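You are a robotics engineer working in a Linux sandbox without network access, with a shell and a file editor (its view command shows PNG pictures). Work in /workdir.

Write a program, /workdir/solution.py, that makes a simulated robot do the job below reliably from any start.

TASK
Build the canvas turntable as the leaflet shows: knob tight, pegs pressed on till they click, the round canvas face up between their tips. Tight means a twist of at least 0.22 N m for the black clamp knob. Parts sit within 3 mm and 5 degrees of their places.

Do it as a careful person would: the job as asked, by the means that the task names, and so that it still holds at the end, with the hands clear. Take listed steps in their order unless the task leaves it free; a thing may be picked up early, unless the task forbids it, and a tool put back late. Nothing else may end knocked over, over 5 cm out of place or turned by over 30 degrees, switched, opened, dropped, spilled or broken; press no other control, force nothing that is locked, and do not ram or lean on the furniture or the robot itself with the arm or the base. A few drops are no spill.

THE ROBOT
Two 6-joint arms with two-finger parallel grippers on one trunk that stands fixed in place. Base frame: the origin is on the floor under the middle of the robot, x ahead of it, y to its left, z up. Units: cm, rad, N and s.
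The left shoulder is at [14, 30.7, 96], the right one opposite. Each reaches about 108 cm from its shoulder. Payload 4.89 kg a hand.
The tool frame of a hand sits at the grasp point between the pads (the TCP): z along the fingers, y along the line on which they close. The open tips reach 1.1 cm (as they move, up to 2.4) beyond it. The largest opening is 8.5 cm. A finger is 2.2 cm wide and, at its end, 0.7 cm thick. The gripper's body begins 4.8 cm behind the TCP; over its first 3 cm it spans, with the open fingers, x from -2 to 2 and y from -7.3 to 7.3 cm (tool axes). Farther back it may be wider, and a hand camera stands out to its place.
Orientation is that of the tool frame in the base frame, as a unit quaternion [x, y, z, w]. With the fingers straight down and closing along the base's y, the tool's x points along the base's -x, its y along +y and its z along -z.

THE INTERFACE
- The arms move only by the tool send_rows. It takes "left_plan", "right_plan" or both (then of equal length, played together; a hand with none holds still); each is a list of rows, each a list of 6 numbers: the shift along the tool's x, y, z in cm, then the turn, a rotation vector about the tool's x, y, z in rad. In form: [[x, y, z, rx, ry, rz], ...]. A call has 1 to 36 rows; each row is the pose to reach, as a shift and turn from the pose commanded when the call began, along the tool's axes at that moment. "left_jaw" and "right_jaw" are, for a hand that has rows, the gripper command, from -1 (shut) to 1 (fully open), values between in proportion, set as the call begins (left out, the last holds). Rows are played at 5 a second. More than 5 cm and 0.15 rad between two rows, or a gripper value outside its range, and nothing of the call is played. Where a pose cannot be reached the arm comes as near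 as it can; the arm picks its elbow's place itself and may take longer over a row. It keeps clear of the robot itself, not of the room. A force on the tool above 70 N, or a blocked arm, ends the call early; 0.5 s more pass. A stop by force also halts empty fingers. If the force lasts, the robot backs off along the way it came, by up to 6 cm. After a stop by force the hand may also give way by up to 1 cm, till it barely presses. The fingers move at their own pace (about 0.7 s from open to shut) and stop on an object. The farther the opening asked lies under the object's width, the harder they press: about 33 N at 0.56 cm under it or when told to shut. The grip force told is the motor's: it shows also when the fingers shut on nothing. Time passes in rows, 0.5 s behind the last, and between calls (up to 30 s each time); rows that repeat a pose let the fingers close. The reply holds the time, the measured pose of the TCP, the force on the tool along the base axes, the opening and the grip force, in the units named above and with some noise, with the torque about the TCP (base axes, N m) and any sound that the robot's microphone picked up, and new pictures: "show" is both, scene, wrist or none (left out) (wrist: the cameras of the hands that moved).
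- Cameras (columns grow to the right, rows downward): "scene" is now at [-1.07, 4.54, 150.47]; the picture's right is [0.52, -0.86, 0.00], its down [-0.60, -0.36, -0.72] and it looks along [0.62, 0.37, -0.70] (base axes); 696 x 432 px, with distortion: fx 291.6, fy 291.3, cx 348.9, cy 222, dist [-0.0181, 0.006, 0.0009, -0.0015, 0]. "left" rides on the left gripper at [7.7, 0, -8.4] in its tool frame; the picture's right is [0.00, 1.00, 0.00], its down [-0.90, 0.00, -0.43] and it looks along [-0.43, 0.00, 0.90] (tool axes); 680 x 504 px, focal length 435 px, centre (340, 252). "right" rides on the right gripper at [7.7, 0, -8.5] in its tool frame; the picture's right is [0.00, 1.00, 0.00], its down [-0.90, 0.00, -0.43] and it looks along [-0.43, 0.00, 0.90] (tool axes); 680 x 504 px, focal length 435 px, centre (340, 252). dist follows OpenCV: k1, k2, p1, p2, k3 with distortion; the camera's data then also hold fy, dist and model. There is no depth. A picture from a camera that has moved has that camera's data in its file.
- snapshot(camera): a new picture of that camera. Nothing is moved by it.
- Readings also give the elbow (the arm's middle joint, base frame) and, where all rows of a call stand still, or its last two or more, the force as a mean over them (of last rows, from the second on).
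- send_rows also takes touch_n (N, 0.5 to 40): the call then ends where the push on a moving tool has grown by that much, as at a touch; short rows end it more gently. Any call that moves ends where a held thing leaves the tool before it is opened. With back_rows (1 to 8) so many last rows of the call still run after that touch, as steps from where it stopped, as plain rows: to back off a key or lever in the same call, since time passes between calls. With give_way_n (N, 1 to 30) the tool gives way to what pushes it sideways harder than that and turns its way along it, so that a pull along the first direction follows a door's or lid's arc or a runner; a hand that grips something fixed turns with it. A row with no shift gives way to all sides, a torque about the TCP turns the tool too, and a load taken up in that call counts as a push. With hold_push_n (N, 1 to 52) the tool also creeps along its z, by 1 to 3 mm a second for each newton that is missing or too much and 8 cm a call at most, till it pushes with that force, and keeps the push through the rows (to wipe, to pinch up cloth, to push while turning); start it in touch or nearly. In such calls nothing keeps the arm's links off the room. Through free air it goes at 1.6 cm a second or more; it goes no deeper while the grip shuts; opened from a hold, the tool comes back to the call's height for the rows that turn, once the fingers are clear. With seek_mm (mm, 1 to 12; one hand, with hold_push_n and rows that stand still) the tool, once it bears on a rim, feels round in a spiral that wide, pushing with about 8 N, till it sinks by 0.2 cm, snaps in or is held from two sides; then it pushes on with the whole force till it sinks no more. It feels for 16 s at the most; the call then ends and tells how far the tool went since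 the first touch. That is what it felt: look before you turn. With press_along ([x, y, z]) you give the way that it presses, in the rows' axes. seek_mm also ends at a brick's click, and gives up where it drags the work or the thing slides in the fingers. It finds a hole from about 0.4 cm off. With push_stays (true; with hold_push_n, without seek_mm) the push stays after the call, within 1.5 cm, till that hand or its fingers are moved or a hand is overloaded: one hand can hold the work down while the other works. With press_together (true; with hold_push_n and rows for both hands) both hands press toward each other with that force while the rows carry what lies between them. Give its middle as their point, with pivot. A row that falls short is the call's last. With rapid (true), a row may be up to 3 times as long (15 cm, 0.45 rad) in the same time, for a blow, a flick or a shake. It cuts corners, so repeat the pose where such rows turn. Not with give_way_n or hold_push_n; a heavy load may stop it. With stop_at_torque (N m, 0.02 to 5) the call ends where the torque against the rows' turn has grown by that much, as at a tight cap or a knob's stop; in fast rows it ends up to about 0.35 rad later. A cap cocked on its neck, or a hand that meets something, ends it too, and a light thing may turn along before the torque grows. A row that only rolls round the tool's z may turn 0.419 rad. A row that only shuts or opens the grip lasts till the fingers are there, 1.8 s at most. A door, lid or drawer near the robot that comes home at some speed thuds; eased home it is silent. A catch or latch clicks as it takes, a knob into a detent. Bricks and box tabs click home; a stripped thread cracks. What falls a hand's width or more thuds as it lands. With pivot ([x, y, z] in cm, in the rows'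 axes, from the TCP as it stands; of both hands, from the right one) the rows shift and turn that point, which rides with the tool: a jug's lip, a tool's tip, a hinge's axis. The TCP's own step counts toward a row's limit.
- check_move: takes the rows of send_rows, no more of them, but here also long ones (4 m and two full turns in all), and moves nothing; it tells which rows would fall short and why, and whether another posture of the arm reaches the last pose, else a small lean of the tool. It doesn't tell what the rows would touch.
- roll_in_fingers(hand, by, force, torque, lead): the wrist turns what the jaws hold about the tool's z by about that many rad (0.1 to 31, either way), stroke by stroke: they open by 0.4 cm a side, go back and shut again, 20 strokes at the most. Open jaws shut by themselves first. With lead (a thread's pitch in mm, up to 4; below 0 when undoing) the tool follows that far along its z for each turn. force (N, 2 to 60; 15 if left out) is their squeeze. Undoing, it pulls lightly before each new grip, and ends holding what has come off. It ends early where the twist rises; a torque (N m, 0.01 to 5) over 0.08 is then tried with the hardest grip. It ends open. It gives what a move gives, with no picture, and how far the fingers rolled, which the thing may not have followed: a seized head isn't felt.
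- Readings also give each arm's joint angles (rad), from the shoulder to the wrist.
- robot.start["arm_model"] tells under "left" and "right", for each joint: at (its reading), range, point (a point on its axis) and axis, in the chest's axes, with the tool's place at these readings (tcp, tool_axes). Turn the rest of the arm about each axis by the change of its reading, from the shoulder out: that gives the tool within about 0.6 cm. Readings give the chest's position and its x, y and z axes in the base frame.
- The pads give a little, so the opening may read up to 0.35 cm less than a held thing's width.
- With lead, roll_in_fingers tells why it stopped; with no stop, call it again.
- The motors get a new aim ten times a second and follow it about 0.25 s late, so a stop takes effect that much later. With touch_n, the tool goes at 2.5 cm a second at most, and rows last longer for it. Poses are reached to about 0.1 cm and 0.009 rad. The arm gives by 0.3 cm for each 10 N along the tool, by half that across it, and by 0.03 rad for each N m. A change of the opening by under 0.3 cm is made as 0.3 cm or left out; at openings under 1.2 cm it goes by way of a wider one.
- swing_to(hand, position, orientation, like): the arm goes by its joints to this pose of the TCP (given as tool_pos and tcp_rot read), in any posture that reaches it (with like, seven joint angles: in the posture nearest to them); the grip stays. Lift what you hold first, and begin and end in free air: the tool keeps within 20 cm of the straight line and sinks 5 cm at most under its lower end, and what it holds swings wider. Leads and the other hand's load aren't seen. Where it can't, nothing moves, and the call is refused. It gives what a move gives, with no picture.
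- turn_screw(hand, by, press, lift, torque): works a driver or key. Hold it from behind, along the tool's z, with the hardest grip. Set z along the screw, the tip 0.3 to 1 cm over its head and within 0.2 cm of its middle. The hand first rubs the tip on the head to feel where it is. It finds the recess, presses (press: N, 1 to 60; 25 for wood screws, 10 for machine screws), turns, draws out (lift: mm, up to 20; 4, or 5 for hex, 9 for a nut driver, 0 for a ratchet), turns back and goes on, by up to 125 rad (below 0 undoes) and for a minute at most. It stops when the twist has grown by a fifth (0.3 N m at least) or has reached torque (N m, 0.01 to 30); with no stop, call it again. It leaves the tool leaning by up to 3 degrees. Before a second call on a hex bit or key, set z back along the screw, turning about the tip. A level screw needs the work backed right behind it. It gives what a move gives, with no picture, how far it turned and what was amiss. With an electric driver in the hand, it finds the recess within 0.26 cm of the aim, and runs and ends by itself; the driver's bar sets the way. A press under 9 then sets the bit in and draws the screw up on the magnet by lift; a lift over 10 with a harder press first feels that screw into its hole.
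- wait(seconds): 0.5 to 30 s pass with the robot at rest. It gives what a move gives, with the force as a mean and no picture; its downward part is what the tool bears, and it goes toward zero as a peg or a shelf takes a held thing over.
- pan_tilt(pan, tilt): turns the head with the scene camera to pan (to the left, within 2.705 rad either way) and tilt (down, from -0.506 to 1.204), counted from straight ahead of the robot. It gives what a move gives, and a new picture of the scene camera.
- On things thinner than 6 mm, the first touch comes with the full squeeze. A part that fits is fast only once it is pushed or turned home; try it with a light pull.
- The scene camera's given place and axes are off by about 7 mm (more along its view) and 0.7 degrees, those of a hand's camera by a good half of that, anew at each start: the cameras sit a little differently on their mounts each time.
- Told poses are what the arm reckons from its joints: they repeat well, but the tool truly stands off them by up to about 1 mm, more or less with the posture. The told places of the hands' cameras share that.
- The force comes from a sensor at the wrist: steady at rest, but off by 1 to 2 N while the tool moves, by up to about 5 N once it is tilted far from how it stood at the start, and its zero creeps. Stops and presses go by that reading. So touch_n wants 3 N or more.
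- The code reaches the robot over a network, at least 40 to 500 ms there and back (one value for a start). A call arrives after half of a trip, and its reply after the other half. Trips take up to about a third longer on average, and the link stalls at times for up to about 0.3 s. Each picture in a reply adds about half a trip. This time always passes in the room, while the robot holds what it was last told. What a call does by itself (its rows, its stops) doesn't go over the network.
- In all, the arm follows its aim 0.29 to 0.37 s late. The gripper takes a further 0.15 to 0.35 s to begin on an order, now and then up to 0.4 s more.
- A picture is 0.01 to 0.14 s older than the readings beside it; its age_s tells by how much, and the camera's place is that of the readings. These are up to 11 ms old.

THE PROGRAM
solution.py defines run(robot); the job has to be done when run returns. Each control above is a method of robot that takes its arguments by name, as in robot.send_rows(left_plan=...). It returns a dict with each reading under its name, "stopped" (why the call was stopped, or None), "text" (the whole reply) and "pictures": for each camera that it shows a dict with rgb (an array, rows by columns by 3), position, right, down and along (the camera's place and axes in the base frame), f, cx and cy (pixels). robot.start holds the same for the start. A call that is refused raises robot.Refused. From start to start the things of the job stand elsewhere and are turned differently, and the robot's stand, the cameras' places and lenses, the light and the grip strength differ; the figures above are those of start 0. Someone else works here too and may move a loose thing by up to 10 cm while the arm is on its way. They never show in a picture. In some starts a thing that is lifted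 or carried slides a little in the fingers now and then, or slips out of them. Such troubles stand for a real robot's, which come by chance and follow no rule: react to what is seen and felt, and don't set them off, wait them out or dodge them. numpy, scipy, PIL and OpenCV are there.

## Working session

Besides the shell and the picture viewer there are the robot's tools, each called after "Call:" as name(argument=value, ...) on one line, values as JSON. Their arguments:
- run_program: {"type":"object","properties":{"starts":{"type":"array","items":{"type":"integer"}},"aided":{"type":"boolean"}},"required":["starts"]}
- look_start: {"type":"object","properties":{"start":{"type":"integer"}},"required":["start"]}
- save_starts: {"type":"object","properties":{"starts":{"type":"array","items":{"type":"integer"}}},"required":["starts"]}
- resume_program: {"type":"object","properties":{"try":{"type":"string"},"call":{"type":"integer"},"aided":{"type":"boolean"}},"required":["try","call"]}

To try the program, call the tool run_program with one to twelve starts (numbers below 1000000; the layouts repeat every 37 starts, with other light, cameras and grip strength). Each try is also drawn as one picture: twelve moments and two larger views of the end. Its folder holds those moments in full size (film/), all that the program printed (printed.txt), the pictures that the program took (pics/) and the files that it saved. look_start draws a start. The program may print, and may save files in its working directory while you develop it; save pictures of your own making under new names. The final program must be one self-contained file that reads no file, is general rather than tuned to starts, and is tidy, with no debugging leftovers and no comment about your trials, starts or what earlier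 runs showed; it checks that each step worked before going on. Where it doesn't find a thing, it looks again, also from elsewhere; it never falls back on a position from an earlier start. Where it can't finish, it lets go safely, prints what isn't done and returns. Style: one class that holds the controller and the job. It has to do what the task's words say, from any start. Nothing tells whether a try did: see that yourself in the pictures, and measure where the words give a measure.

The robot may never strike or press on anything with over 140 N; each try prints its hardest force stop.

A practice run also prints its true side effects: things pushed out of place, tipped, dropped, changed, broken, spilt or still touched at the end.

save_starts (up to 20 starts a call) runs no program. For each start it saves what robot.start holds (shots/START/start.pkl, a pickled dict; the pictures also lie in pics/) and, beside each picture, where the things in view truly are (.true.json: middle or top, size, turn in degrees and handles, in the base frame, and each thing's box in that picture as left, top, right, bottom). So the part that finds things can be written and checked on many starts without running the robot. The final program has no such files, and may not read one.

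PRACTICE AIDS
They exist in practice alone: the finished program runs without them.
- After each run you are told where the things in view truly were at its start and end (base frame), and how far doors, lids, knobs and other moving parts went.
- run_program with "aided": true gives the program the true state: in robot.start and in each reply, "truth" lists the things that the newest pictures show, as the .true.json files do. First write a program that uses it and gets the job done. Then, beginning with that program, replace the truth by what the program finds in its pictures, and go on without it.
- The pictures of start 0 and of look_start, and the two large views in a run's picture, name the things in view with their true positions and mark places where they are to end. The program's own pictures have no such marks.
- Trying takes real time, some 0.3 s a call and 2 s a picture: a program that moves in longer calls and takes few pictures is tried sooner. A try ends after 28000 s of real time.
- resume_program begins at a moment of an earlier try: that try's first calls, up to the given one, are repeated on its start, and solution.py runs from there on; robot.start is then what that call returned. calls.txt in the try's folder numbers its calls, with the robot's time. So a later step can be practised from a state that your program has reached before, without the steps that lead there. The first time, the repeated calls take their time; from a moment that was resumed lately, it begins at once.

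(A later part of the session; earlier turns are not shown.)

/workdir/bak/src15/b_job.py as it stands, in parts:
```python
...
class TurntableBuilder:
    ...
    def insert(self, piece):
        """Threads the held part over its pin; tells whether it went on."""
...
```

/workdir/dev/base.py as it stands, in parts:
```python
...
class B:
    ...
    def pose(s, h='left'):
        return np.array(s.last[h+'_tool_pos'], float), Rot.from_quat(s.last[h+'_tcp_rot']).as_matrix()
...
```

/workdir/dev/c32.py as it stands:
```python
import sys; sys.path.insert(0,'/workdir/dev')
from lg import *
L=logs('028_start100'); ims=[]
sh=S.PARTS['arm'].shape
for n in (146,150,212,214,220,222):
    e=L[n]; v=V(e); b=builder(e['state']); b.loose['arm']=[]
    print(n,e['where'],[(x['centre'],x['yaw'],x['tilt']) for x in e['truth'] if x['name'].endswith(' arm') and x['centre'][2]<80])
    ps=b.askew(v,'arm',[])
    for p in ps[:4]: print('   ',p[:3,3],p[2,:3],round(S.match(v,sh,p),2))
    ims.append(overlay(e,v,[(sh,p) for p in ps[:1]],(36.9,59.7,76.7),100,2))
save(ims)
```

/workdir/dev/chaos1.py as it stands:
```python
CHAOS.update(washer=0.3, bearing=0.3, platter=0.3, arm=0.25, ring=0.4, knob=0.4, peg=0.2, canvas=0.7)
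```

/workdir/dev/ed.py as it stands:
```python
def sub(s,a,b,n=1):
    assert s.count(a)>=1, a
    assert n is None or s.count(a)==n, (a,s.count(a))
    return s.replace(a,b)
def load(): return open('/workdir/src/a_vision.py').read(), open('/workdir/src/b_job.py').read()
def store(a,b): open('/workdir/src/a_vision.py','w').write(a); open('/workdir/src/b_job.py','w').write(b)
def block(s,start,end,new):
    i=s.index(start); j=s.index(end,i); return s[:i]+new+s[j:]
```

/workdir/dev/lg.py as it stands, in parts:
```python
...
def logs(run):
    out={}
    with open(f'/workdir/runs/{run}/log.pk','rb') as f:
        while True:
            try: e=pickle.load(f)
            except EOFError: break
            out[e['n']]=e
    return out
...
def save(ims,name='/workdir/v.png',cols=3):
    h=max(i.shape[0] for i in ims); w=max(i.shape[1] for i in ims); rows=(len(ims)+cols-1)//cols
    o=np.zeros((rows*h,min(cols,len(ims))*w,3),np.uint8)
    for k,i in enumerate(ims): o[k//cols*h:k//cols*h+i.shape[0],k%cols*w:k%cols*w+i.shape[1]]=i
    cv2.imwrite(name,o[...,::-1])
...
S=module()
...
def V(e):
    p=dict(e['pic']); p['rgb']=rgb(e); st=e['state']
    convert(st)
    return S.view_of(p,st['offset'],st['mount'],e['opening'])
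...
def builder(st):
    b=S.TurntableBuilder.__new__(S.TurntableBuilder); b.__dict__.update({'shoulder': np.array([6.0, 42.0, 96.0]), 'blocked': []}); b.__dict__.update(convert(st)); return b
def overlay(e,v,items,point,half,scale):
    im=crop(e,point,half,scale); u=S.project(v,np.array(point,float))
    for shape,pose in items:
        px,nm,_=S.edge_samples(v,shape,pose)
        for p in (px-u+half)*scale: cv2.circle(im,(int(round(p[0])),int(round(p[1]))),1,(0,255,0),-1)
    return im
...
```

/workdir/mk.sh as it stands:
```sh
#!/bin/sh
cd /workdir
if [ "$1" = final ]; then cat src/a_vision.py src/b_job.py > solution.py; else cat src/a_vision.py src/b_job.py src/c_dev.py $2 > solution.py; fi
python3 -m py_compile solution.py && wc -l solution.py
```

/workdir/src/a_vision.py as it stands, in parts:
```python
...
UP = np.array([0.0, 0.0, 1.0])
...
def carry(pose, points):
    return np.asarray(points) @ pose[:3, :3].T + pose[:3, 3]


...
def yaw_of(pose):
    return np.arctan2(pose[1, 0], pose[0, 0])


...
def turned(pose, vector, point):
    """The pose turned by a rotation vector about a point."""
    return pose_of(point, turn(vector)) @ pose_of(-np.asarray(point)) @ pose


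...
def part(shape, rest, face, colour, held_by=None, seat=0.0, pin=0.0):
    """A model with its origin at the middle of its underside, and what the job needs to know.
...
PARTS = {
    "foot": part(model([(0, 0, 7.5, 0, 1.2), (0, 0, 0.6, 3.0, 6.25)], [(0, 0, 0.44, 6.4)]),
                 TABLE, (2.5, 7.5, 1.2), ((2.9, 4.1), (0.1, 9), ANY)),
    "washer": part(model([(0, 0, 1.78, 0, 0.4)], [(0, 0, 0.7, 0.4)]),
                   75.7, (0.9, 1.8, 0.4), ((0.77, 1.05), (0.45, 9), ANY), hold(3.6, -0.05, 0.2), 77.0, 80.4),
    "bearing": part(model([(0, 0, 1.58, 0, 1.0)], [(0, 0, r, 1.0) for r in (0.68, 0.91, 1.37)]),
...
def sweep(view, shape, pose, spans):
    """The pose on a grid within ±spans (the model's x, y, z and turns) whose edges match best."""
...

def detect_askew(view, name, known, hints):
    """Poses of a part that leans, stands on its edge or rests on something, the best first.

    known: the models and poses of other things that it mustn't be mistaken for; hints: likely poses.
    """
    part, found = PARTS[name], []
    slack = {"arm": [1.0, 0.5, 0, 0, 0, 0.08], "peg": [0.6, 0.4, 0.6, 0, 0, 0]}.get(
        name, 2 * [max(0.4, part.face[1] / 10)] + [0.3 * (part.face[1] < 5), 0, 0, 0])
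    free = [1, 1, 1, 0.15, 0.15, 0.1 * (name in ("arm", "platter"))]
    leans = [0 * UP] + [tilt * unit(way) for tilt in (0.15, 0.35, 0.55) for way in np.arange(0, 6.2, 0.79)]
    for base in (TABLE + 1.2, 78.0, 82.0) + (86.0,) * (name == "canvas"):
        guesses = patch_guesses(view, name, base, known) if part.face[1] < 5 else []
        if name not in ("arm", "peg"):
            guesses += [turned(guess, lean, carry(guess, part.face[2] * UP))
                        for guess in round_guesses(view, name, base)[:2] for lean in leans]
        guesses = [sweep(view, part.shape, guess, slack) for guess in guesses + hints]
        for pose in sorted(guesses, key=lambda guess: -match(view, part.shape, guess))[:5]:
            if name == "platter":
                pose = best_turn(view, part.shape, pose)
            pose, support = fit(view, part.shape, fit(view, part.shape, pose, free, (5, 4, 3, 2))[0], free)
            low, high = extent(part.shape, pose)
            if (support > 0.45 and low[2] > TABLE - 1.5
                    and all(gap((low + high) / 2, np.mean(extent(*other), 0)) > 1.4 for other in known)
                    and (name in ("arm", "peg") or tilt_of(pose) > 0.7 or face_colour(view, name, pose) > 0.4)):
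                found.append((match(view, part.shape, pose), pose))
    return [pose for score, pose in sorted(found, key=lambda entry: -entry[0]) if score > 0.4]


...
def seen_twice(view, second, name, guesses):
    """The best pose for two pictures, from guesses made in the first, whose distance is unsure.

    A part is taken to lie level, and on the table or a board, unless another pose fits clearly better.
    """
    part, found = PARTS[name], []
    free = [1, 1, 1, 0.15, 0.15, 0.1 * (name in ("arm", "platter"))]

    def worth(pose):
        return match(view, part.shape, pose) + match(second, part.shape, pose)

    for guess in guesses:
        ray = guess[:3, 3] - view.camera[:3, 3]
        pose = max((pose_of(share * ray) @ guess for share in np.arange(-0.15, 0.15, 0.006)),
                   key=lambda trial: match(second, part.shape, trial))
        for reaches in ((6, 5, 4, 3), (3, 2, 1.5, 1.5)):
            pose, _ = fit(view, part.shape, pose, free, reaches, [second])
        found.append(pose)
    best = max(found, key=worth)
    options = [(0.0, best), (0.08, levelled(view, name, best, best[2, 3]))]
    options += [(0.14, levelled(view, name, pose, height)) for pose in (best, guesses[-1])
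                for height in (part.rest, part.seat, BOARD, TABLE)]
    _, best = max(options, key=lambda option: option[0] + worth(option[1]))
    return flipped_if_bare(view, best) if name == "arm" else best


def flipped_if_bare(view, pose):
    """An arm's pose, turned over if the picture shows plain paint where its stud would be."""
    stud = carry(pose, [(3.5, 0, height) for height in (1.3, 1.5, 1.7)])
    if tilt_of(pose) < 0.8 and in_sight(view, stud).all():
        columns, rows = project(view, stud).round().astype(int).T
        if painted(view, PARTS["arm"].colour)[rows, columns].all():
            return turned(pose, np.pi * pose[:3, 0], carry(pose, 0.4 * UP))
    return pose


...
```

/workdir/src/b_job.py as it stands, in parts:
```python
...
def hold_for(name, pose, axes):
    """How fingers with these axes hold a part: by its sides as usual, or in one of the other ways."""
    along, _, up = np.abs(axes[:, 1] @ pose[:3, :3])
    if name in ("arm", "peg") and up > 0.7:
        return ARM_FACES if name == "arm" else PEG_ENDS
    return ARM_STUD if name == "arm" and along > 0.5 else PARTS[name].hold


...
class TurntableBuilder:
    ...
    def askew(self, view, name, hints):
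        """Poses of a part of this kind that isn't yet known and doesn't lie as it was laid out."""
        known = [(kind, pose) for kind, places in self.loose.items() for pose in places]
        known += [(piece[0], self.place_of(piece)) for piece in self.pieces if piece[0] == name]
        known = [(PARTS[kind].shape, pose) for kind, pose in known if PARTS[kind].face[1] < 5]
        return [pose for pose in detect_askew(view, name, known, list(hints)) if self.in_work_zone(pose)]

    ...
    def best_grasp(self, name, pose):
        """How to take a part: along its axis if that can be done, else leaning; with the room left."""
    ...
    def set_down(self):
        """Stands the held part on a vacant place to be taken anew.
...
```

```bash
cd /workdir; cat > dev/e36.py <<'EOF'
import sys; sys.path.insert(0,'/workdir/dev')
from ed import *
a,b=load()
a=sub(a,'''    slack = {"arm": [1.0, 0.5, 0, 0, 0, 0.08], "peg": [0.6, 0.4, 0.6, 0, 0, 0]}.get(
        name, 2 * [max(0.4, part.face[1] / 10)] + [0.3 * (part.face[1] < 5), 0, 0, 0])
    free =''','''    free =''')
a=sub(a,'''        guesses = [sweep(view, part.shape, guess, slack) for guess in guesses + hints]
''','''        guesses = [sweep(view, part.shape, guess, slack_of(name, guess)) for guess in guesses + hints]
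''')
a=sub(a,'''def detect_askew(view''','''def slack_of(name, guess):
    """How far a guess at a part that lies askew may be off, along and about the part's axes."""
    if name == "arm":
        return [1.0, 0, 0.5, 0, 0.08, 0] if abs(guess[2, 1]) > 0.7 else [1.0, 0.5, 0, 0, 0, 0.08]
    if name == "peg":
        return [0.6, 0.4, 0.6, 0, 0, 0]
    radius = PARTS[name].face[1]
    return 2 * [max(0.4, radius / 10)] + [0.3 * (radius < 5), 0, 0, 0]


def detect_askew(view''')
store(a,b)
EOF
python3 dev/e36.py; sed -i 's/b.askew(v,.arm.,\[\])/b.askew(v,"arm",[])/' dev/c32.py; time python3 dev/c32.py
```

```text
146 overlook<find<grasp [([36.9, 59.7, 76.7], -146.0, 87)]
    [38.05 59.14 78.6 ] [-0.56  0.81  0.17] 0.85
    [37.34 59.86 77.47] [-0.55 -0.82 -0.16] 0.84
    [37.76 59.79 79.23] [-0.54 -0.82 -0.17] 0.84
    [37.79 59.23 77.24] [-0.56  0.81  0.16] 0.82
150 overlook<find<grasp [([36.9, 59.7, 76.7], -146.0, 87)]
    [37.97 59.69 76.02] [-0.14  0.99  0.05] 0.79
    [38.07 59.56 76.41] [-0.18  0.98  0.06] 0.77
    [38.3  59.24 77.39] [-0.23  0.97  0.07] 0.76
    [38.04 59.64 76.21] [0.12 0.99 0.06] 0.7
212 peer<find<grasp [([36.9, 59.7, 76.7], -146.0, 87)]
    [39.81 60.05 75.19] [ 0.48  0.87 -0.13] 0.75
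    [38.11 59.48 76.81] [-0.17  0.98  0.04] 0.73
    [37.02 58.81 78.23] [-0.44 -0.88 -0.17] 0.73
    [38.12 59.48 76.79] [-0.18  0.98  0.04] 0.72
214 peer<settled<find [([36.9, 59.7, 76.7], -146.0, 87)]
    [38.14 59.5  76.75] [-0.17  0.98  0.05] 0.79
    [38.14 59.49 76.76] [-0.17  0.98  0.05] 0.79
    [38.14 59.49 76.76] [-0.18  0.98  0.05] 0.79
    [36.47 58.5  76.15] [ 0.23 -0.97  0.05] 0.6
220 peer<find<grasp [([36.9, 59.7, 76.7], -146.0, 87)]
    [38.13 59.43 76.98] [-0.11  0.99  0.03] 0.83
    [38.37 59.59 76.94] [-0.01  1.    0.03] 0.79
    [38.32 59.55 76.96] [0.11 0.99 0.03] 0.79
    [38.42 59.62 76.92] [0.12 0.99 0.03] 0.78
222 peer<settled<find [([36.9, 59.7, 76.7], -146.0, 87)]
    [37.73 60.1  76.7 ] [-0.17 -0.98 -0.04] 0.78
    [37.72 60.1  76.71] [-0.17 -0.98 -0.04] 0.77
    [37.72 60.1  76.71] [-0.17 -0.98 -0.04] 0.77
    [37.72 60.1  76.71] [-0.17 -0.98 -0.04] 0.77
real	0m15.540s
user	0m27.290s
sys	0m0.904s
```

View /workdir/v.png

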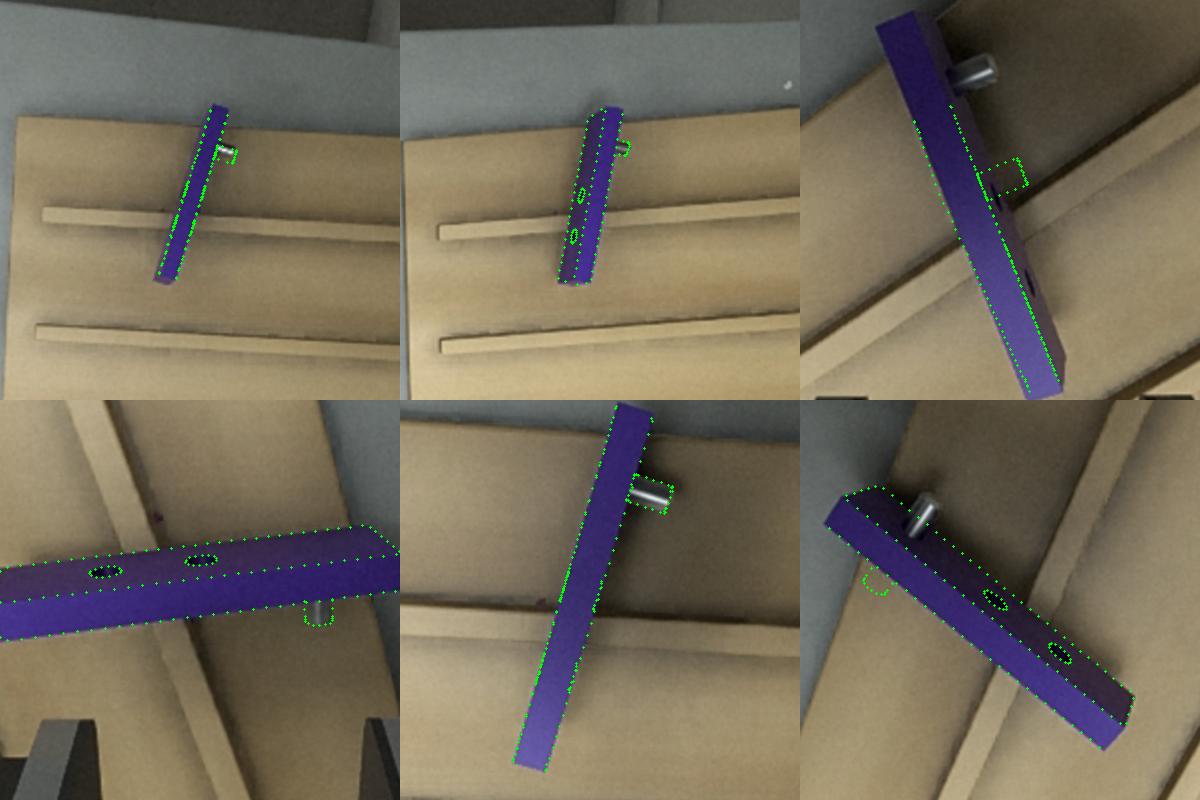

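```bash
cd /workdir; cat > dev/e37.py <<'EOF'
import sys; sys.path.insert(0,'/workdir/dev')
from ed import *
a,b=load()
a=sub(a,'''    _, best = max(options, key=lambda option: option[0] + worth(option[1]))
''','''    if name == "arm" and abs(best[2, 1]) > 0.7:
        options.append((0.0, turned_over(best)))
    _, best = max(options, key=lambda option: option[0] + worth(option[1]))
''')
a=sub(a,'''            return turned(pose, np.pi * pose[:3, 0], carry(pose, 0.4 * UP))
''','''            return turned_over(pose)
''')
a=sub(a,'''def flipped_if_bare(''','''def turned_over(arm):
    return turned(arm, np.pi * arm[:3, 0], carry(arm, 0.4 * UP))


def flipped_if_bare(''')
store(a,b)
EOF
python3 dev/e37.py; cat > dev/c33.py <<'EOF'
import sys; sys.path.insert(0,'/workdir/dev')
from lg import *
L=logs('028_start100'); ims=[]
sh=S.PARTS['arm'].shape
for n,m in ((212,214),(220,222),(222,220),(214,212)):
    e=L[n]; v=V(e); w=V(L[m]); b=builder(e['state']); b.loose['arm']=[]
    ps=b.askew(v,'arm',[])
    p=S.seen_twice(v,w,'arm',ps[:5]+ps[:1])
    print(n,p[:3,3],p[2,:3],np.degrees(S.yaw_of(p)))
    ims.append(overlay(e,v,[(sh,p)],(36.9,59.7,76.7),100,2))
    b.loose['arm']=[p]
    g,room=b.best_grasp('arm',p); print('   grasp',g[:3,3],g[:3,2],g[:3,1],room,S.hold_for('arm',p,g[:3,:3]).width)
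    grip=np.linalg.inv(g)@p; print(grip)
    b.held=S.SimpleNamespace(name='arm',grip=grip,hold=S.hold_for('arm',p,g[:3,:3])); b.tools['left']=g; b.loose['arm']=[]
    b.travel=lambda goal,**k: print('   travel',goal[:3,3],goal[:3,2],goal[:3,1],'arm',(goal@grip)[:3,3],(goal@grip)[2,:3])
    b.move=lambda *a,**k: None; b.release=lambda: None
    b.set_down()
save(ims,cols=4)
EOF
time python3 dev/c33.py
```

```text
212 [38.13 59.48 76.76] [-0.18  0.98  0.05] -146.26307461183887
   grasp [37.65 59.52 78.84] [ 0.12  0.14 -0.98] [-0.56  0.83  0.05] 1.0612638604559805 0.8
[[ 1.  -0.   0.   0. ]
 [-0.   0.   1.  -0.4]
 [-0.  -1.   0.   2.1]
 [ 0.   0.   0.   1. ]]
   travel [44.28 71.7  80.51] [-0.51  0.46 -0.73] [-0.54  0.49  0.68] arm [43.44 72.46 78.7 ] [0.   0.73 0.68]
220 [38.14 59.44 76.77] [-0.18  0.98  0.03] -146.19228513960988
   grasp [37.64 59.51 78.84] [ 0.13  0.12 -0.98] [-0.56  0.83  0.03] 1.049470029959664 0.8
[[ 1.   0.   0.   0. ]
 [-0.   0.   1.  -0.4]
 [-0.  -1.   0.   2.1]
 [ 0.   0.   0.   1. ]]
   travel [44.28 71.7  80.51] [-0.51  0.46 -0.73] [-0.54  0.49  0.68] arm [43.44 72.46 78.7 ] [0.   0.73 0.68]
222 [38.14 59.44 76.77] [-0.18  0.98  0.03] -146.19268241925155
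   grasp [37.64 59.51 78.84] [ 0.13  0.12 -0.98] [-0.56  0.83  0.03] 1.0495131744890487 0.8
[[ 1.   0.   0.   0. ]
 [-0.   0.   1.  -0.4]
 [-0.  -1.   0.   2.1]
 [ 0.   0.   0.   1. ]]
   travel [44.28 71.7  80.51] [-0.51  0.46 -0.73] [-0.54  0.49  0.68] arm [43.44 72.46 78.7 ] [0.   0.73 0.68]
214 [38.13 59.48 76.76] [-0.18  0.98  0.05] -146.26326459620137
   grasp [37.65 59.52 78.84] [ 0.12  0.14 -0.98] [-0.56  0.83  0.05] 1.0612581133153347 0.8
[[ 1.  -0.   0.   0. ]
 [-0.   0.   1.  -0.4]
 [ 0.  -1.   0.   2.1]
 [ 0.   0.   0.   1. ]]
   travel [44.28 71.7  80.51] [-0.51  0.46 -0.73] [-0.54  0.49  0.68] arm [43.44 72.46 78.7 ] [-0.    0.73  0.68]
real	0m16.219s
user	0m26.103s
sys	0m1.000s
```

```bash
cd /workdir; cp -r src bak/src29; echo 'CHAOS.update(washer=0.3, bearing=0.3, platter=0.3, arm=0.35, ring=0.4, knob=0.4, peg=0.15, canvas=0)' > dev/chaos1.py; ./mk.sh dev dev/chaos1.py
```

```text
1883 solution.py
```

Call:
run_program(starts=[100,101,103,104,108,109,110,111], aided=true)

```text
start 100: the program ran to its end; ended at 669 s after 358 calls; force stops 0; side effects: none; picture: runs/029_start100/film.png
truly, at the start (base frame, cm): turntable foot middle [64.4, 47.1, 77.2], turned -46.0 degrees; bronze thrust washer middle [41.1, 82.1, 75.9], turned -42.0 degrees; ball bearing middle [71.8, 32.1, 75.4], turned -49.0 degrees; aluminium platter middle [50.9, 74.6, 78.7], turned -22.0 degrees; purple turntable arm middle [31.2, 70.1, 76.6], turned 48.0 degrees; purple turntable arm middle [35.2, 66.5, 76.6], turned -132.0 degrees; purple turntable arm middle [39.2, 62.9, 76.6], turned -132.0 degrees; purple turntable arm middle [43.3, 59.3, 76.6], turned 48.0 degrees; yellow clamp ring middle [76.9, 26.2, 75.5], turned -49.0 degrees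; round blank canvas middle [87.5, 33.9, 79.7], turned -49.0 degrees; black clamp knob middle [82.6, 19.7, 75.8], turned -49.0 degrees; orange canvas peg middle [66.7, 26.5, 77.2], turned -49.0 degrees; orange canvas peg middle [70.3, 22.4, 77.2], turned -49.0 degrees; orange canvas peg middle [73.8, 18.3, 77.2], turned -49.0 degrees; orange canvas peg middle [77.4, 14.3, 77.2], turned -49.0 degrees; arm board middle [42.9, 71.0, 75.4], turned -42.0 degrees
truly, at the end (base frame, cm): turntable foot middle [64.4, 47.1, 77.2], turned -46.0 degrees; aluminium platter middle [64.4, 47.1, 81.4], turned -34.0 degrees; purple turntable arm middle [59.7, 50.3, 82.1], turned 146.0 degrees; purple turntable arm middle [61.2, 42.4, 82.1], turned -122.0 degrees; round blank canvas middle [64.4, 47.1, 86.6], turned -61.0 degrees; orange canvas peg middle [69.0, 54.0, 84.4], turned 9.0 degrees; orange canvas peg middle [57.6, 51.8, 84.4], turned -106.0 degrees; orange canvas peg middle [59.9, 40.2, 84.4], turned 15.0 degrees; orange canvas peg middle [71.2, 42.5, 84.4], turned -72.0 degrees; turntable leaflet middle [80.9, 74.2, 87.3], turned -45.0 degrees; canvas board middle [81.8, 29.0, 76.4], turned -49.0 degrees
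truly, parts that move: berry bottle lid turns from 0 (shut) to 150 (open) degrees: 0 at the start, 0 to 0 on the way, 0 at the end
washer@43 bearing@64 platter@82 arm@98 arm@114 arm@130 arm@146 ring@162 knob@221 peg@243 DROP@252 The peg slipped from the fingers.
peg FAILED@256 peg@282 peg@305 peg@326 canvas@358 The turntable is built.

start 101: the program ran to its end; ended at 367 s after 176 calls; force stops 0; side effects: none; picture: runs/029_start101/film.png
truly, at the start (base frame, cm): turntable foot middle [61.1, 53.8, 77.2], turned -81.0 degrees; ball bearing middle [72.7, 32.4, 75.4], turned -44.0 degrees; aluminium platter middle [50.9, 73.5, 78.7], turned -25.0 degrees; purple turntable arm middle [34.9, 66.2, 76.6], turned -135.0 degrees; purple turntable arm middle [38.7, 62.4, 76.6], turned -135.0 degrees; purple turntable arm middle [42.5, 58.6, 76.6], turned 45.0 degrees; yellow clamp ring middle [78.3, 27.0, 75.5], turned -44.0 degrees; round blank canvas middle [88.2, 35.4, 79.7], turned -44.0 degrees; black clamp knob middle [84.5, 20.9, 75.8], turned -44.0 degrees; orange canvas peg middle [68.1, 26.4, 77.2], turned -44.0 degrees; orange canvas peg middle [72.0, 22.6, 77.2], turned -44.0 degrees; orange canvas peg middle [75.8, 18.9, 77.2], turned -44.0 degrees; orange canvas peg middle [79.7, 15.1, 77.2], turned -44.0 degrees; arm board middle [42.8, 70.3, 75.4], turned -45.0 degrees
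truly, at the end (base frame, cm): turntable foot middle [61.2, 53.8, 77.2], turned -81.0 degrees; aluminium platter middle [61.1, 53.8, 81.5], turned 1.0 degrees; purple turntable arm middle [31.1, 70.1, 76.6], turned 45.0 degrees; purple turntable arm middle [34.9, 66.2, 76.6], turned -135.0 degrees; purple turntable arm middle [55.4, 53.7, 82.1], turned -178.0 degrees; purple turntable arm middle [41.2, 67.8, 76.3], turned 64.0 degrees; yellow clamp ring middle [78.3, 27.0, 75.5], turned -44.0 degrees; round blank canvas middle [88.2, 35.4, 79.7], turned -44.0 degrees; black clamp knob middle [84.5, 20.9, 75.8], turned -44.0 degrees; orange canvas peg middle [68.1, 26.4, 77.2], turned -44.0 degrees; orange canvas peg middle [72.0, 22.6, 77.2], turned -44.0 degrees; orange canvas peg middle [75.8, 18.9, 77.2], turned -44.0 degrees; orange canvas peg middle [79.7, 15.1, 77.2], turned -44.0 degrees; arm board middle [42.8, 70.3, 75.4], turned -45.0 degrees
washer@36 bearing@64 DROP@73 The platter slipped from the fingers.
platter FAILED@77 platter@105 The arm slipped from the fingers.
arm FAILED@116 arm@132 arm FAILED@172 ame, known, list(hints)) if self.in_work_zone(pose)]
                             ~~~~~~~~~~~~^^^^^^^^^^^^^^^^^^^^^^^^^^^^^^^^
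  File "solution.py", line 578, in detect_askew
    guesses = patch_guesses(view, name, base, known) if part.face[1] < 5 else []
              ~~~~~~~~~~~~~^^^^^^^^^^^^^^^^^^^^^^^^^
  File "solution.py", line 533, in patch_guesses
    paint = cv2.remap(painted(view, part.colour).astype(np.uint8), pixels, None, cv2.INTER_NEAREST)
cv2.error: OpenCV(4.12.0) /io/opencv/modules/imgproc/src/imgwarp.cpp:1703: error: (-215:Assertion failed) !_map1.empty() in function 'remap'

start 103: the program ran to its end; ended at 1229 s after 562 calls; force stops 0; side effects: none; picture: runs/029_start103/film.png
truly, at the start (base frame, cm): turntable foot middle [57.6, 51.3, 77.2], turned -34.0 degrees; bronze thrust washer middle [41.5, 81.5, 75.9], turned -45.0 degrees; ball bearing middle [70.9, 32.0, 75.4], turned -43.0 degrees; aluminium platter middle [50.9, 73.5, 78.7], turned -25.0 degrees; purple turntable arm middle [31.1, 70.1, 76.6], turned 45.0 degrees; purple turntable arm middle [34.9, 66.2, 76.6], turned -135.0 degrees; purple turntable arm middle [38.7, 62.4, 76.6], turned -135.0 degrees; purple turntable arm middle [42.5, 58.6, 76.6], turned 45.0 degrees; yellow clamp ring middle [76.6, 26.7, 75.5], turned -43.0 degrees; round blank canvas middle [86.3, 35.5, 79.7], turned -43.0 degrees; black clamp knob middle [83.0, 20.8, 75.8], turned -43.0 degrees; orange canvas peg middle [66.5, 25.9, 77.2], turned -43.0 degrees; orange canvas peg middle [70.4, 22.2, 77.2], turned -43.0 degrees; orange canvas peg middle [74.4, 18.6, 77.2], turned -43.0 degrees; orange canvas peg middle [78.3, 14.9, 77.2], turned -43.0 degrees; arm board middle [42.8, 70.3, 75.4], turned -45.0 degrees
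truly, at the end (base frame, cm): turntable foot middle [57.6, 51.3, 77.2], turned -34.0 degrees; aluminium platter middle [57.6, 51.4, 81.4], turned -121.0 degrees; purple turntable arm middle [52.8, 54.3, 82.1], turned 148.0 degrees; purple turntable arm middle [54.6, 46.5, 82.1], turned -119.0 degrees; round blank canvas middle [57.7, 51.4, 86.6], turned -58.0 degrees; orange canvas peg middle [61.9, 58.4, 84.4], turned 19.0 degrees; orange canvas peg middle [50.6, 55.7, 84.4], turned -69.0 degrees; orange canvas peg middle [53.4, 44.2, 84.4], turned 23.0 degrees; orange canvas peg middle [64.7, 47.2, 84.4], turned -63.0 degrees; turntable leaflet middle [88.2, 66.5, 87.3], turned -45.0 degrees; arm board middle [42.8, 70.3, 75.4], turned -45.0 degrees; canvas board middle [81.2, 29.9, 76.4], turned -43.0 degrees
truly, parts that move: violet bottle lid turns from 0 (shut) to 150 (open) degrees: 0 at the start, 0 to 0 on the way, 0 at the end; gold bottle lid turns from 0 (shut) to 150 (open) degrees: 0 at the start, 0 to 0 on the way, 0 at the end; teal bottle lid turns from 0 (shut) to 150 (open) degrees: 0 at the start, 0 to 0 on the way, 0 at the end
DROP@29 The washer slipped from the fingers.
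washer FAILED@33 The washer slipped from the fingers.
washer FAILED@47 washer@67 bearing@89 DROP@98 The platter slipped from the fingers.
platter FAILED@102 platter@124 DROP@133 The arm slipped from the fingers.
arm FAILED@137 arm@160 arm@176 arm@192 arm@208 ring@224 DROP@233 The knob slipped from the fingers.
knob FAILED@237 The knob isn't to be found.
knob FAILED@255 The knob isn't to be found.
knob FAILED@271 knob FAILED@293 knob FAILED@301 knob FAILED@309 knob FAILED@317 knob FAILED@341 The knob isn't to be found.
knob FAILED@359 knob FAILED@380 knob@439 peg@460 peg@481 peg@503 peg@525 canvas@562 The turntable is built.

start 104: the program ran to its end; ended at 597 s after 280 calls; force stops 0; side effects: none; picture: runs/029_start104/film.png
truly, at the start (base frame, cm): turntable foot middle [59.8, 49.8, 77.2], turned -58.0 degrees; bronze thrust washer middle [41.2, 81.4, 75.9], turned -43.0 degrees; ball bearing middle [73.8, 33.3, 75.4], turned -51.0 degrees; aluminium platter middle [50.8, 73.7, 78.7], turned -23.0 degrees; purple turntable arm middle [31.1, 69.6, 76.6], turned 47.0 degrees; purple turntable arm middle [35.1, 65.9, 76.6], turned -133.0 degrees; purple turntable arm middle [39.0, 62.2, 76.6], turned -133.0 degrees; purple turntable arm middle [43.0, 58.5, 76.6], turned 47.0 degrees; yellow clamp ring middle [78.7, 27.3, 75.5], turned -51.0 degrees; round blank canvas middle [89.5, 34.6, 79.7], turned -51.0 degrees; black clamp knob middle [84.2, 20.5, 75.8], turned -51.0 degrees; orange canvas peg middle [68.5, 27.8, 77.2], turned -51.0 degrees; orange canvas peg middle [72.0, 23.7, 77.2], turned -51.0 degrees; orange canvas peg middle [75.4, 19.5, 77.2], turned -51.0 degrees; orange canvas peg middle [78.8, 15.3, 77.2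], turned -51.0 degrees; arm board middle [42.8, 70.3, 75.4], turned -43.0 degrees
truly, at the end (base frame, cm): turntable foot middle [59.8, 49.8, 77.2], turned -58.0 degrees; aluminium platter middle [59.8, 49.8, 81.4], turned -31.0 degrees; purple turntable arm middle [64.7, 46.9, 82.1], turned -29.0 degrees; purple turntable arm middle [54.8, 52.7, 82.1], turned 151.0 degrees; purple turntable arm middle [56.9, 44.9, 82.1], turned -121.0 degrees; purple turntable arm middle [62.7, 54.8, 82.1], turned 61.0 degrees; yellow clamp ring middle [59.8, 49.8, 82.6], turned -76.0 degrees; round blank canvas middle [89.5, 34.6, 79.7], turned -51.0 degrees; black clamp knob middle [59.7, 49.8, 84.1], turned -107.0 degrees; orange canvas peg middle [68.5, 27.8, 77.2], turned -51.0 degrees; orange canvas peg middle [72.0, 23.7, 77.2], turned -51.0 degrees; orange canvas peg middle [75.4, 19.5, 77.2], turned -51.0 degrees; orange canvas peg middle [78.8, 15.3, 77.2], turned -51.0 degrees; arm board middle [42.8, 70.3, 75.4], turned -43.0 degrees; canvas board middle [83.7, 29.8, 76.4], turned -51.0 degrees; turntable leaflet middle [91.0, 68.4, 87.3], turned -37.0 degrees
truly, parts that move: berry bottle lid turns from 0 (shut) to 150 (open) degrees: 0 at the start, 0 to 0 on the way, 0 at the end
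washer@36 bearing@55 DROP@64 The platter slipped from the fingers.
platter FAILED@68 platter@86 arm@102 arm@118 arm@134 arm@150 ring@166 DROP@175 The knob slipped from the fingers.
knob FAILED@179 knob FAILED@193 Stopped: the knob turns without getting tight. Not done: knob, peg, peg, peg, peg, canvas.

start 108: the program ran to its end; ended at 897 s after 433 calls; force stops 1, the hardest at 86 N; side effects: none; picture: runs/029_start108/film.png
truly, at the start (base frame, cm): turntable foot middle [63.7, 51.0, 77.2], turned -45.0 degrees; bronze thrust washer middle [41.4, 81.1, 75.9], turned -39.0 degrees; ball bearing middle [71.5, 32.2, 75.4], turned -42.0 degrees; aluminium platter middle [51.6, 74.1, 78.7], turned -19.0 degrees; purple turntable arm middle [32.2, 68.6, 76.6], turned 51.0 degrees; purple turntable arm middle [36.4, 65.2, 76.6], turned -129.0 degrees; purple turntable arm middle [40.6, 61.8, 76.6], turned -129.0 degrees; purple turntable arm middle [44.8, 58.4, 76.6], turned 51.0 degrees; yellow clamp ring middle [77.3, 27.0, 75.5], turned -42.0 degrees; round blank canvas middle [86.9, 35.8, 79.7], turned -42.0 degrees; black clamp knob middle [83.8, 21.1, 75.8], turned -42.0 degrees; orange canvas peg middle [67.2, 26.0, 77.2], turned -42.0 degrees; orange canvas peg middle [71.2, 22.4, 77.2], turned -42.0 degrees; orange canvas peg middle [75.2, 18.8, 77.2], turned -42.0 degrees; orange canvas peg middle [79.2, 15.2, 77.2], turned -42.0 degrees; arm board middle [43.9, 70.1, 75.4], turned -39.0 degrees
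truly, at the end (base frame, cm): turntable foot middle [63.7, 51.0, 77.2], turned -45.0 degrees; aluminium platter middle [63.7, 51.0, 81.5], turned -27.0 degrees; purple turntable arm middle [58.7, 53.5, 82.1], turned 153.0 degrees; purple turntable arm middle [61.2, 45.9, 82.1], turned -115.0 degrees; round blank canvas middle [63.7, 50.9, 86.6], turned -54.0 degrees; orange canvas peg middle [71.1, 47.2, 84.4], turned -83.0 degrees; orange canvas peg middle [67.4, 58.4, 84.4], turned 26.0 degrees; orange canvas peg middle [56.4, 54.7, 84.3], turned -63.0 degrees; orange canvas peg middle [60.1, 43.6, 84.4], turned 31.0 degrees; turntable leaflet middle [84.0, 74.8, 87.3], turned -48.0 degrees; canvas board middle [81.9, 30.2, 76.4], turned -42.0 degrees; arm board middle [43.9, 70.1, 75.4], turned -39.0 degrees
truly, parts that move: berry bottle lid turns from 0 (shut) to 150 (open) degrees: 0 at the start, 0 to 0 on the way, 0 at the end; violet bottle lid turns from 0 (shut) to 150 (open) degrees: 0 at the start, 0 to 0 on the way, 0 at the end; teal card tray front wall turns from 90 (shut) to 0 (open) degrees: 0 at the start, 0 to 0 on the way, 0 at the end
washer@36 bearing@65 platter@81 arm@97 DROP@106 The arm slipped from the fingers.
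arm FAILED@110 arm@130 arm@146 arm@162 ring@178 knob@237 DROP@246 The peg slipped from the fingers.
peg FAILED@250 peg@274 peg@296 peg@317 peg FAILED@330 peg FAILED@341 peg FAILED@357 peg FAILED@373 peg@395 canvas@433 The turntable is built.

start 109: the program ran to its end; ended at 682 s after 368 calls; force stops 0; side effects: none; picture: runs/029_start109/film.png
truly, at the start (base frame, cm): turntable foot middle [66.0, 48.7, 77.2], turned -15.0 degrees; ball bearing middle [72.7, 33.2, 75.4], turned -45.0 degrees; aluminium platter middle [53.0, 73.6, 78.7], turned -22.0 degrees; purple turntable arm middle [37.4, 65.4, 76.6], turned -132.0 degrees; purple turntable arm middle [41.5, 61.8, 76.6], turned -132.0 degrees; purple turntable arm middle [45.5, 58.2, 76.6], turned 48.0 degrees; yellow clamp ring middle [78.2, 27.7, 75.5], turned -45.0 degrees; round blank canvas middle [88.2, 36.1, 79.7], turned -45.0 degrees; black clamp knob middle [84.4, 21.6, 75.8], turned -45.0 degrees; orange canvas peg middle [68.0, 27.2, 77.2], turned -45.0 degrees; orange canvas peg middle [71.9, 23.4, 77.2], turned -45.0 degrees; orange canvas peg middle [75.7, 19.6, 77.2], turned -45.0 degrees; orange canvas peg middle [79.6, 15.8, 77.2], turned -45.0 degrees; arm board middle [45.1, 69.9, 75.4], turned -42.0 degrees
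truly, at the end (base frame, cm): turntable foot middle [66.0, 48.7, 77.2], turned -15.0 degrees; aluminium platter middle [65.9, 48.7, 81.4], turned -37.0 degrees; purple turntable arm middle [70.5, 45.2, 82.1], turned -37.0 degrees; purple turntable arm middle [61.5, 52.1, 82.1], turned 142.0 degrees; purple turntable arm middle [62.5, 44.2, 82.1], turned -125.0 degrees; round blank canvas middle [65.9, 48.7, 86.6], turned -64.0 degrees; orange canvas peg middle [70.9, 55.3, 84.4], turned 9.0 degrees; orange canvas peg middle [59.4, 53.7, 84.4], turned -78.0 degrees; orange canvas peg middle [61.1, 42.1, 84.4], turned 10.0 degrees; orange canvas peg middle [72.5, 43.7, 84.4], turned -73.0 degrees; turntable leaflet middle [88.1, 69.2, 87.3], turned -43.0 degrees; canvas board middle [82.9, 30.8, 76.4], turned -45.0 degrees
truly, parts that move: berry bottle lid turns from 0 (shut) to 150 (open) degrees: 0 at the start, 0 to 0 on the way, 0 at the end
washer@38 bearing@58 platter@74 arm@90 DROP@99 The arm slipped from the fingers.
arm FAILED@103 arm@123 arm@141 arm@157 ring@173 DROP@182 The knob slipped from the fingers.
knob FAILED@186 knob@252 peg@274 peg@296 peg@317 peg@339 canvas@368 The turntable is built.

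start 110: the program ran to its end; ended at 862 s after 357 calls; force stops 0; side effects: none; picture: runs/029_start110/film.png
truly, at the start (base frame, cm): turntable foot middle [64.1, 52.2, 77.2], turned -47.0 degrees; ball bearing middle [71.8, 32.8, 75.4], turned -40.0 degrees; aluminium platter middle [50.9, 73.5, 78.7], turned -25.0 degrees; purple turntable arm middle [31.1, 70.1, 76.6], turned 45.0 degrees; purple turntable arm middle [34.9, 66.2, 76.6], turned -135.0 degrees; purple turntable arm middle [38.7, 62.4, 76.6], turned -135.0 degrees; purple turntable arm middle [42.5, 58.6, 76.6], turned 45.0 degrees; yellow clamp ring middle [77.7, 27.8, 75.5], turned -40.0 degrees; round blank canvas middle [87.0, 36.9, 79.7], turned -40.0 degrees; black clamp knob middle [84.3, 22.1, 75.8], turned -40.0 degrees; orange canvas peg middle [67.6, 26.5, 77.2], turned -40.0 degrees; orange canvas peg middle [71.7, 23.0, 77.2], turned -40.0 degrees; orange canvas peg middle [75.8, 19.5, 77.2], turned -40.0 degrees; orange canvas peg middle [79.9, 16.0, 77.2], turned -40.0 degrees; arm board middle [42.8, 70.3, 75.4], turned -45.0 degrees
truly, at the end (base frame, cm): turntable foot middle [64.1, 52.2, 77.2], turned -47.0 degrees; aluminium platter middle [64.1, 52.2, 81.4], turned -57.0 degrees; purple turntable arm middle [67.2, 47.5, 82.1], turned -57.0 degrees; purple turntable arm middle [61.0, 57.0, 82.1], turned 123.0 degrees; purple turntable arm middle [59.4, 49.1, 82.1], turned -145.0 degrees; purple turntable arm middle [68.9, 55.3, 82.1], turned 33.0 degrees; yellow clamp ring middle [64.1, 52.2, 82.6], turned -67.0 degrees; round blank canvas middle [87.0, 36.9, 79.7], turned -40.0 degrees; black clamp knob middle [64.1, 52.2, 84.1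], turned -47.0 degrees; orange canvas peg middle [71.0, 56.8, 84.4], turned -8.0 degrees; orange canvas peg middle [60.8, 61.6, 75.2], turned -49.0 degrees; orange canvas peg middle [75.8, 19.5, 77.2], turned -40.0 degrees; orange canvas peg middle [79.9, 16.0, 77.2], turned -40.0 degrees; turntable leaflet middle [93.3, 63.2, 87.3], turned -48.0 degrees; canvas board middle [82.2, 31.2, 76.4], turned -40.0 degrees; arm board middle [42.9, 70.4, 75.4], turned -45.0 degrees
truly, parts that move: teal card tray front wall turns from 90 (shut) to 0 (open) degrees: 0 at the start, 0 to 0 on the way, 0 at the end; gold bottle lid turns from 0 (shut) to 150 (open) degrees: 0 at the start, 0 to 0 on the way, 0 at the end; berry bottle lid turns from 0 (shut) to 150 (open) degrees: 0 at the start, 0 to 0 on the way, 0 at the end
The washer slipped from the fingers.
washer FAILED@29 The washer slipped from the fingers.
washer FAILED@42 The washer slipped from the fingers.
washer FAILED@55 washer@75 bearing@95 platter@111 DROP@120 The arm slipped from the fingers.
arm FAILED@124 arm@140 The arm slipped from the fingers.
arm FAILED@151 The arm slipped from the fingers.
arm FAILED@167 arm@189 arm@205 arm@221 ring@237 knob@295 peg@316 peg FAILED@348 Stopped: row 1 steps farther than a row can; nothing moved. Not done: peg, peg, peg, canvas.

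start 111: the program ran to its end; ended at 716 s after 355 calls; force stops 0; side effects: none; picture: runs/029_start111/film.png
truly, at the start (base frame, cm): turntable foot middle [68.9, 50.5, 77.2], turned -70.0 degrees; bronze thrust washer middle [40.9, 81.1, 75.9], turned -36.0 degrees; ball bearing middle [72.8, 32.5, 75.4], turned -45.0 degrees; aluminium platter middle [51.4, 74.6, 78.7], turned -16.0 degrees; purple turntable arm middle [32.2, 68.3, 76.6], turned 54.0 degrees; purple turntable arm middle [36.6, 65.0, 76.6], turned -126.0 degrees; purple turntable arm middle [40.9, 61.8, 76.6], turned -126.0 degrees; purple turntable arm middle [45.3, 58.6, 76.6], turned 54.0 degrees; yellow clamp ring middle [78.4, 27.0, 75.5], turned -45.0 degrees; round blank canvas middle [88.4, 35.3, 79.7], turned -45.0 degrees; black clamp knob middle [84.5, 20.8, 75.8], turned -45.0 degrees; orange canvas peg middle [68.2, 26.6, 77.2], turned -45.0 degrees; orange canvas peg middle [72.0, 22.8, 77.2], turned -45.0 degrees; orange canvas peg middle [75.8, 18.9, 77.2], turned -45.0 degrees; orange canvas peg middle [79.6, 15.1, 77.2], turned -45.0 degrees; arm board middle [43.8, 70.3, 75.4], turned -36.0 degrees
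truly, at the end (base frame, cm): turntable foot middle [68.9, 50.5, 77.2], turned -70.0 degrees; aluminium platter middle [68.8, 50.5, 81.4], turned -36.0 degrees; purple turntable arm middle [64.3, 53.8, 82.1], turned 144.0 degrees; purple turntable arm middle [65.5, 45.9, 82.1], turned -124.0 degrees; round blank canvas middle [68.8, 50.4, 86.6], turned -64.0 degrees; orange canvas peg middle [73.7, 57.2, 84.4], turned 11.0 degrees; orange canvas peg middle [62.2, 55.4, 84.4], turned -77.0 degrees; orange canvas peg middle [64.1, 43.8, 84.4], turned 16.0 degrees; orange canvas peg middle [75.5, 45.7, 84.4], turned -75.0 degrees; turntable leaflet middle [88.4, 71.7, 87.3], turned -54.0 degrees; canvas board middle [83.1, 30.0, 76.4], turned -45.0 degrees
truly, parts that move: violet bottle lid turns from 0 (shut) to 150 (open) degrees: 0 at the start, 0 to 0 on the way, 0 at the end
washer@36 bearing@57 DROP@66 The platter slipped from the fingers.
platter FAILED@70 platter@91 arm@107 arm@127 arm@143 arm@159 ring@175 knob@232 peg@254 peg@275 peg@295 peg FAILED@301 peg@326 canvas@355 The turntable is built.
```

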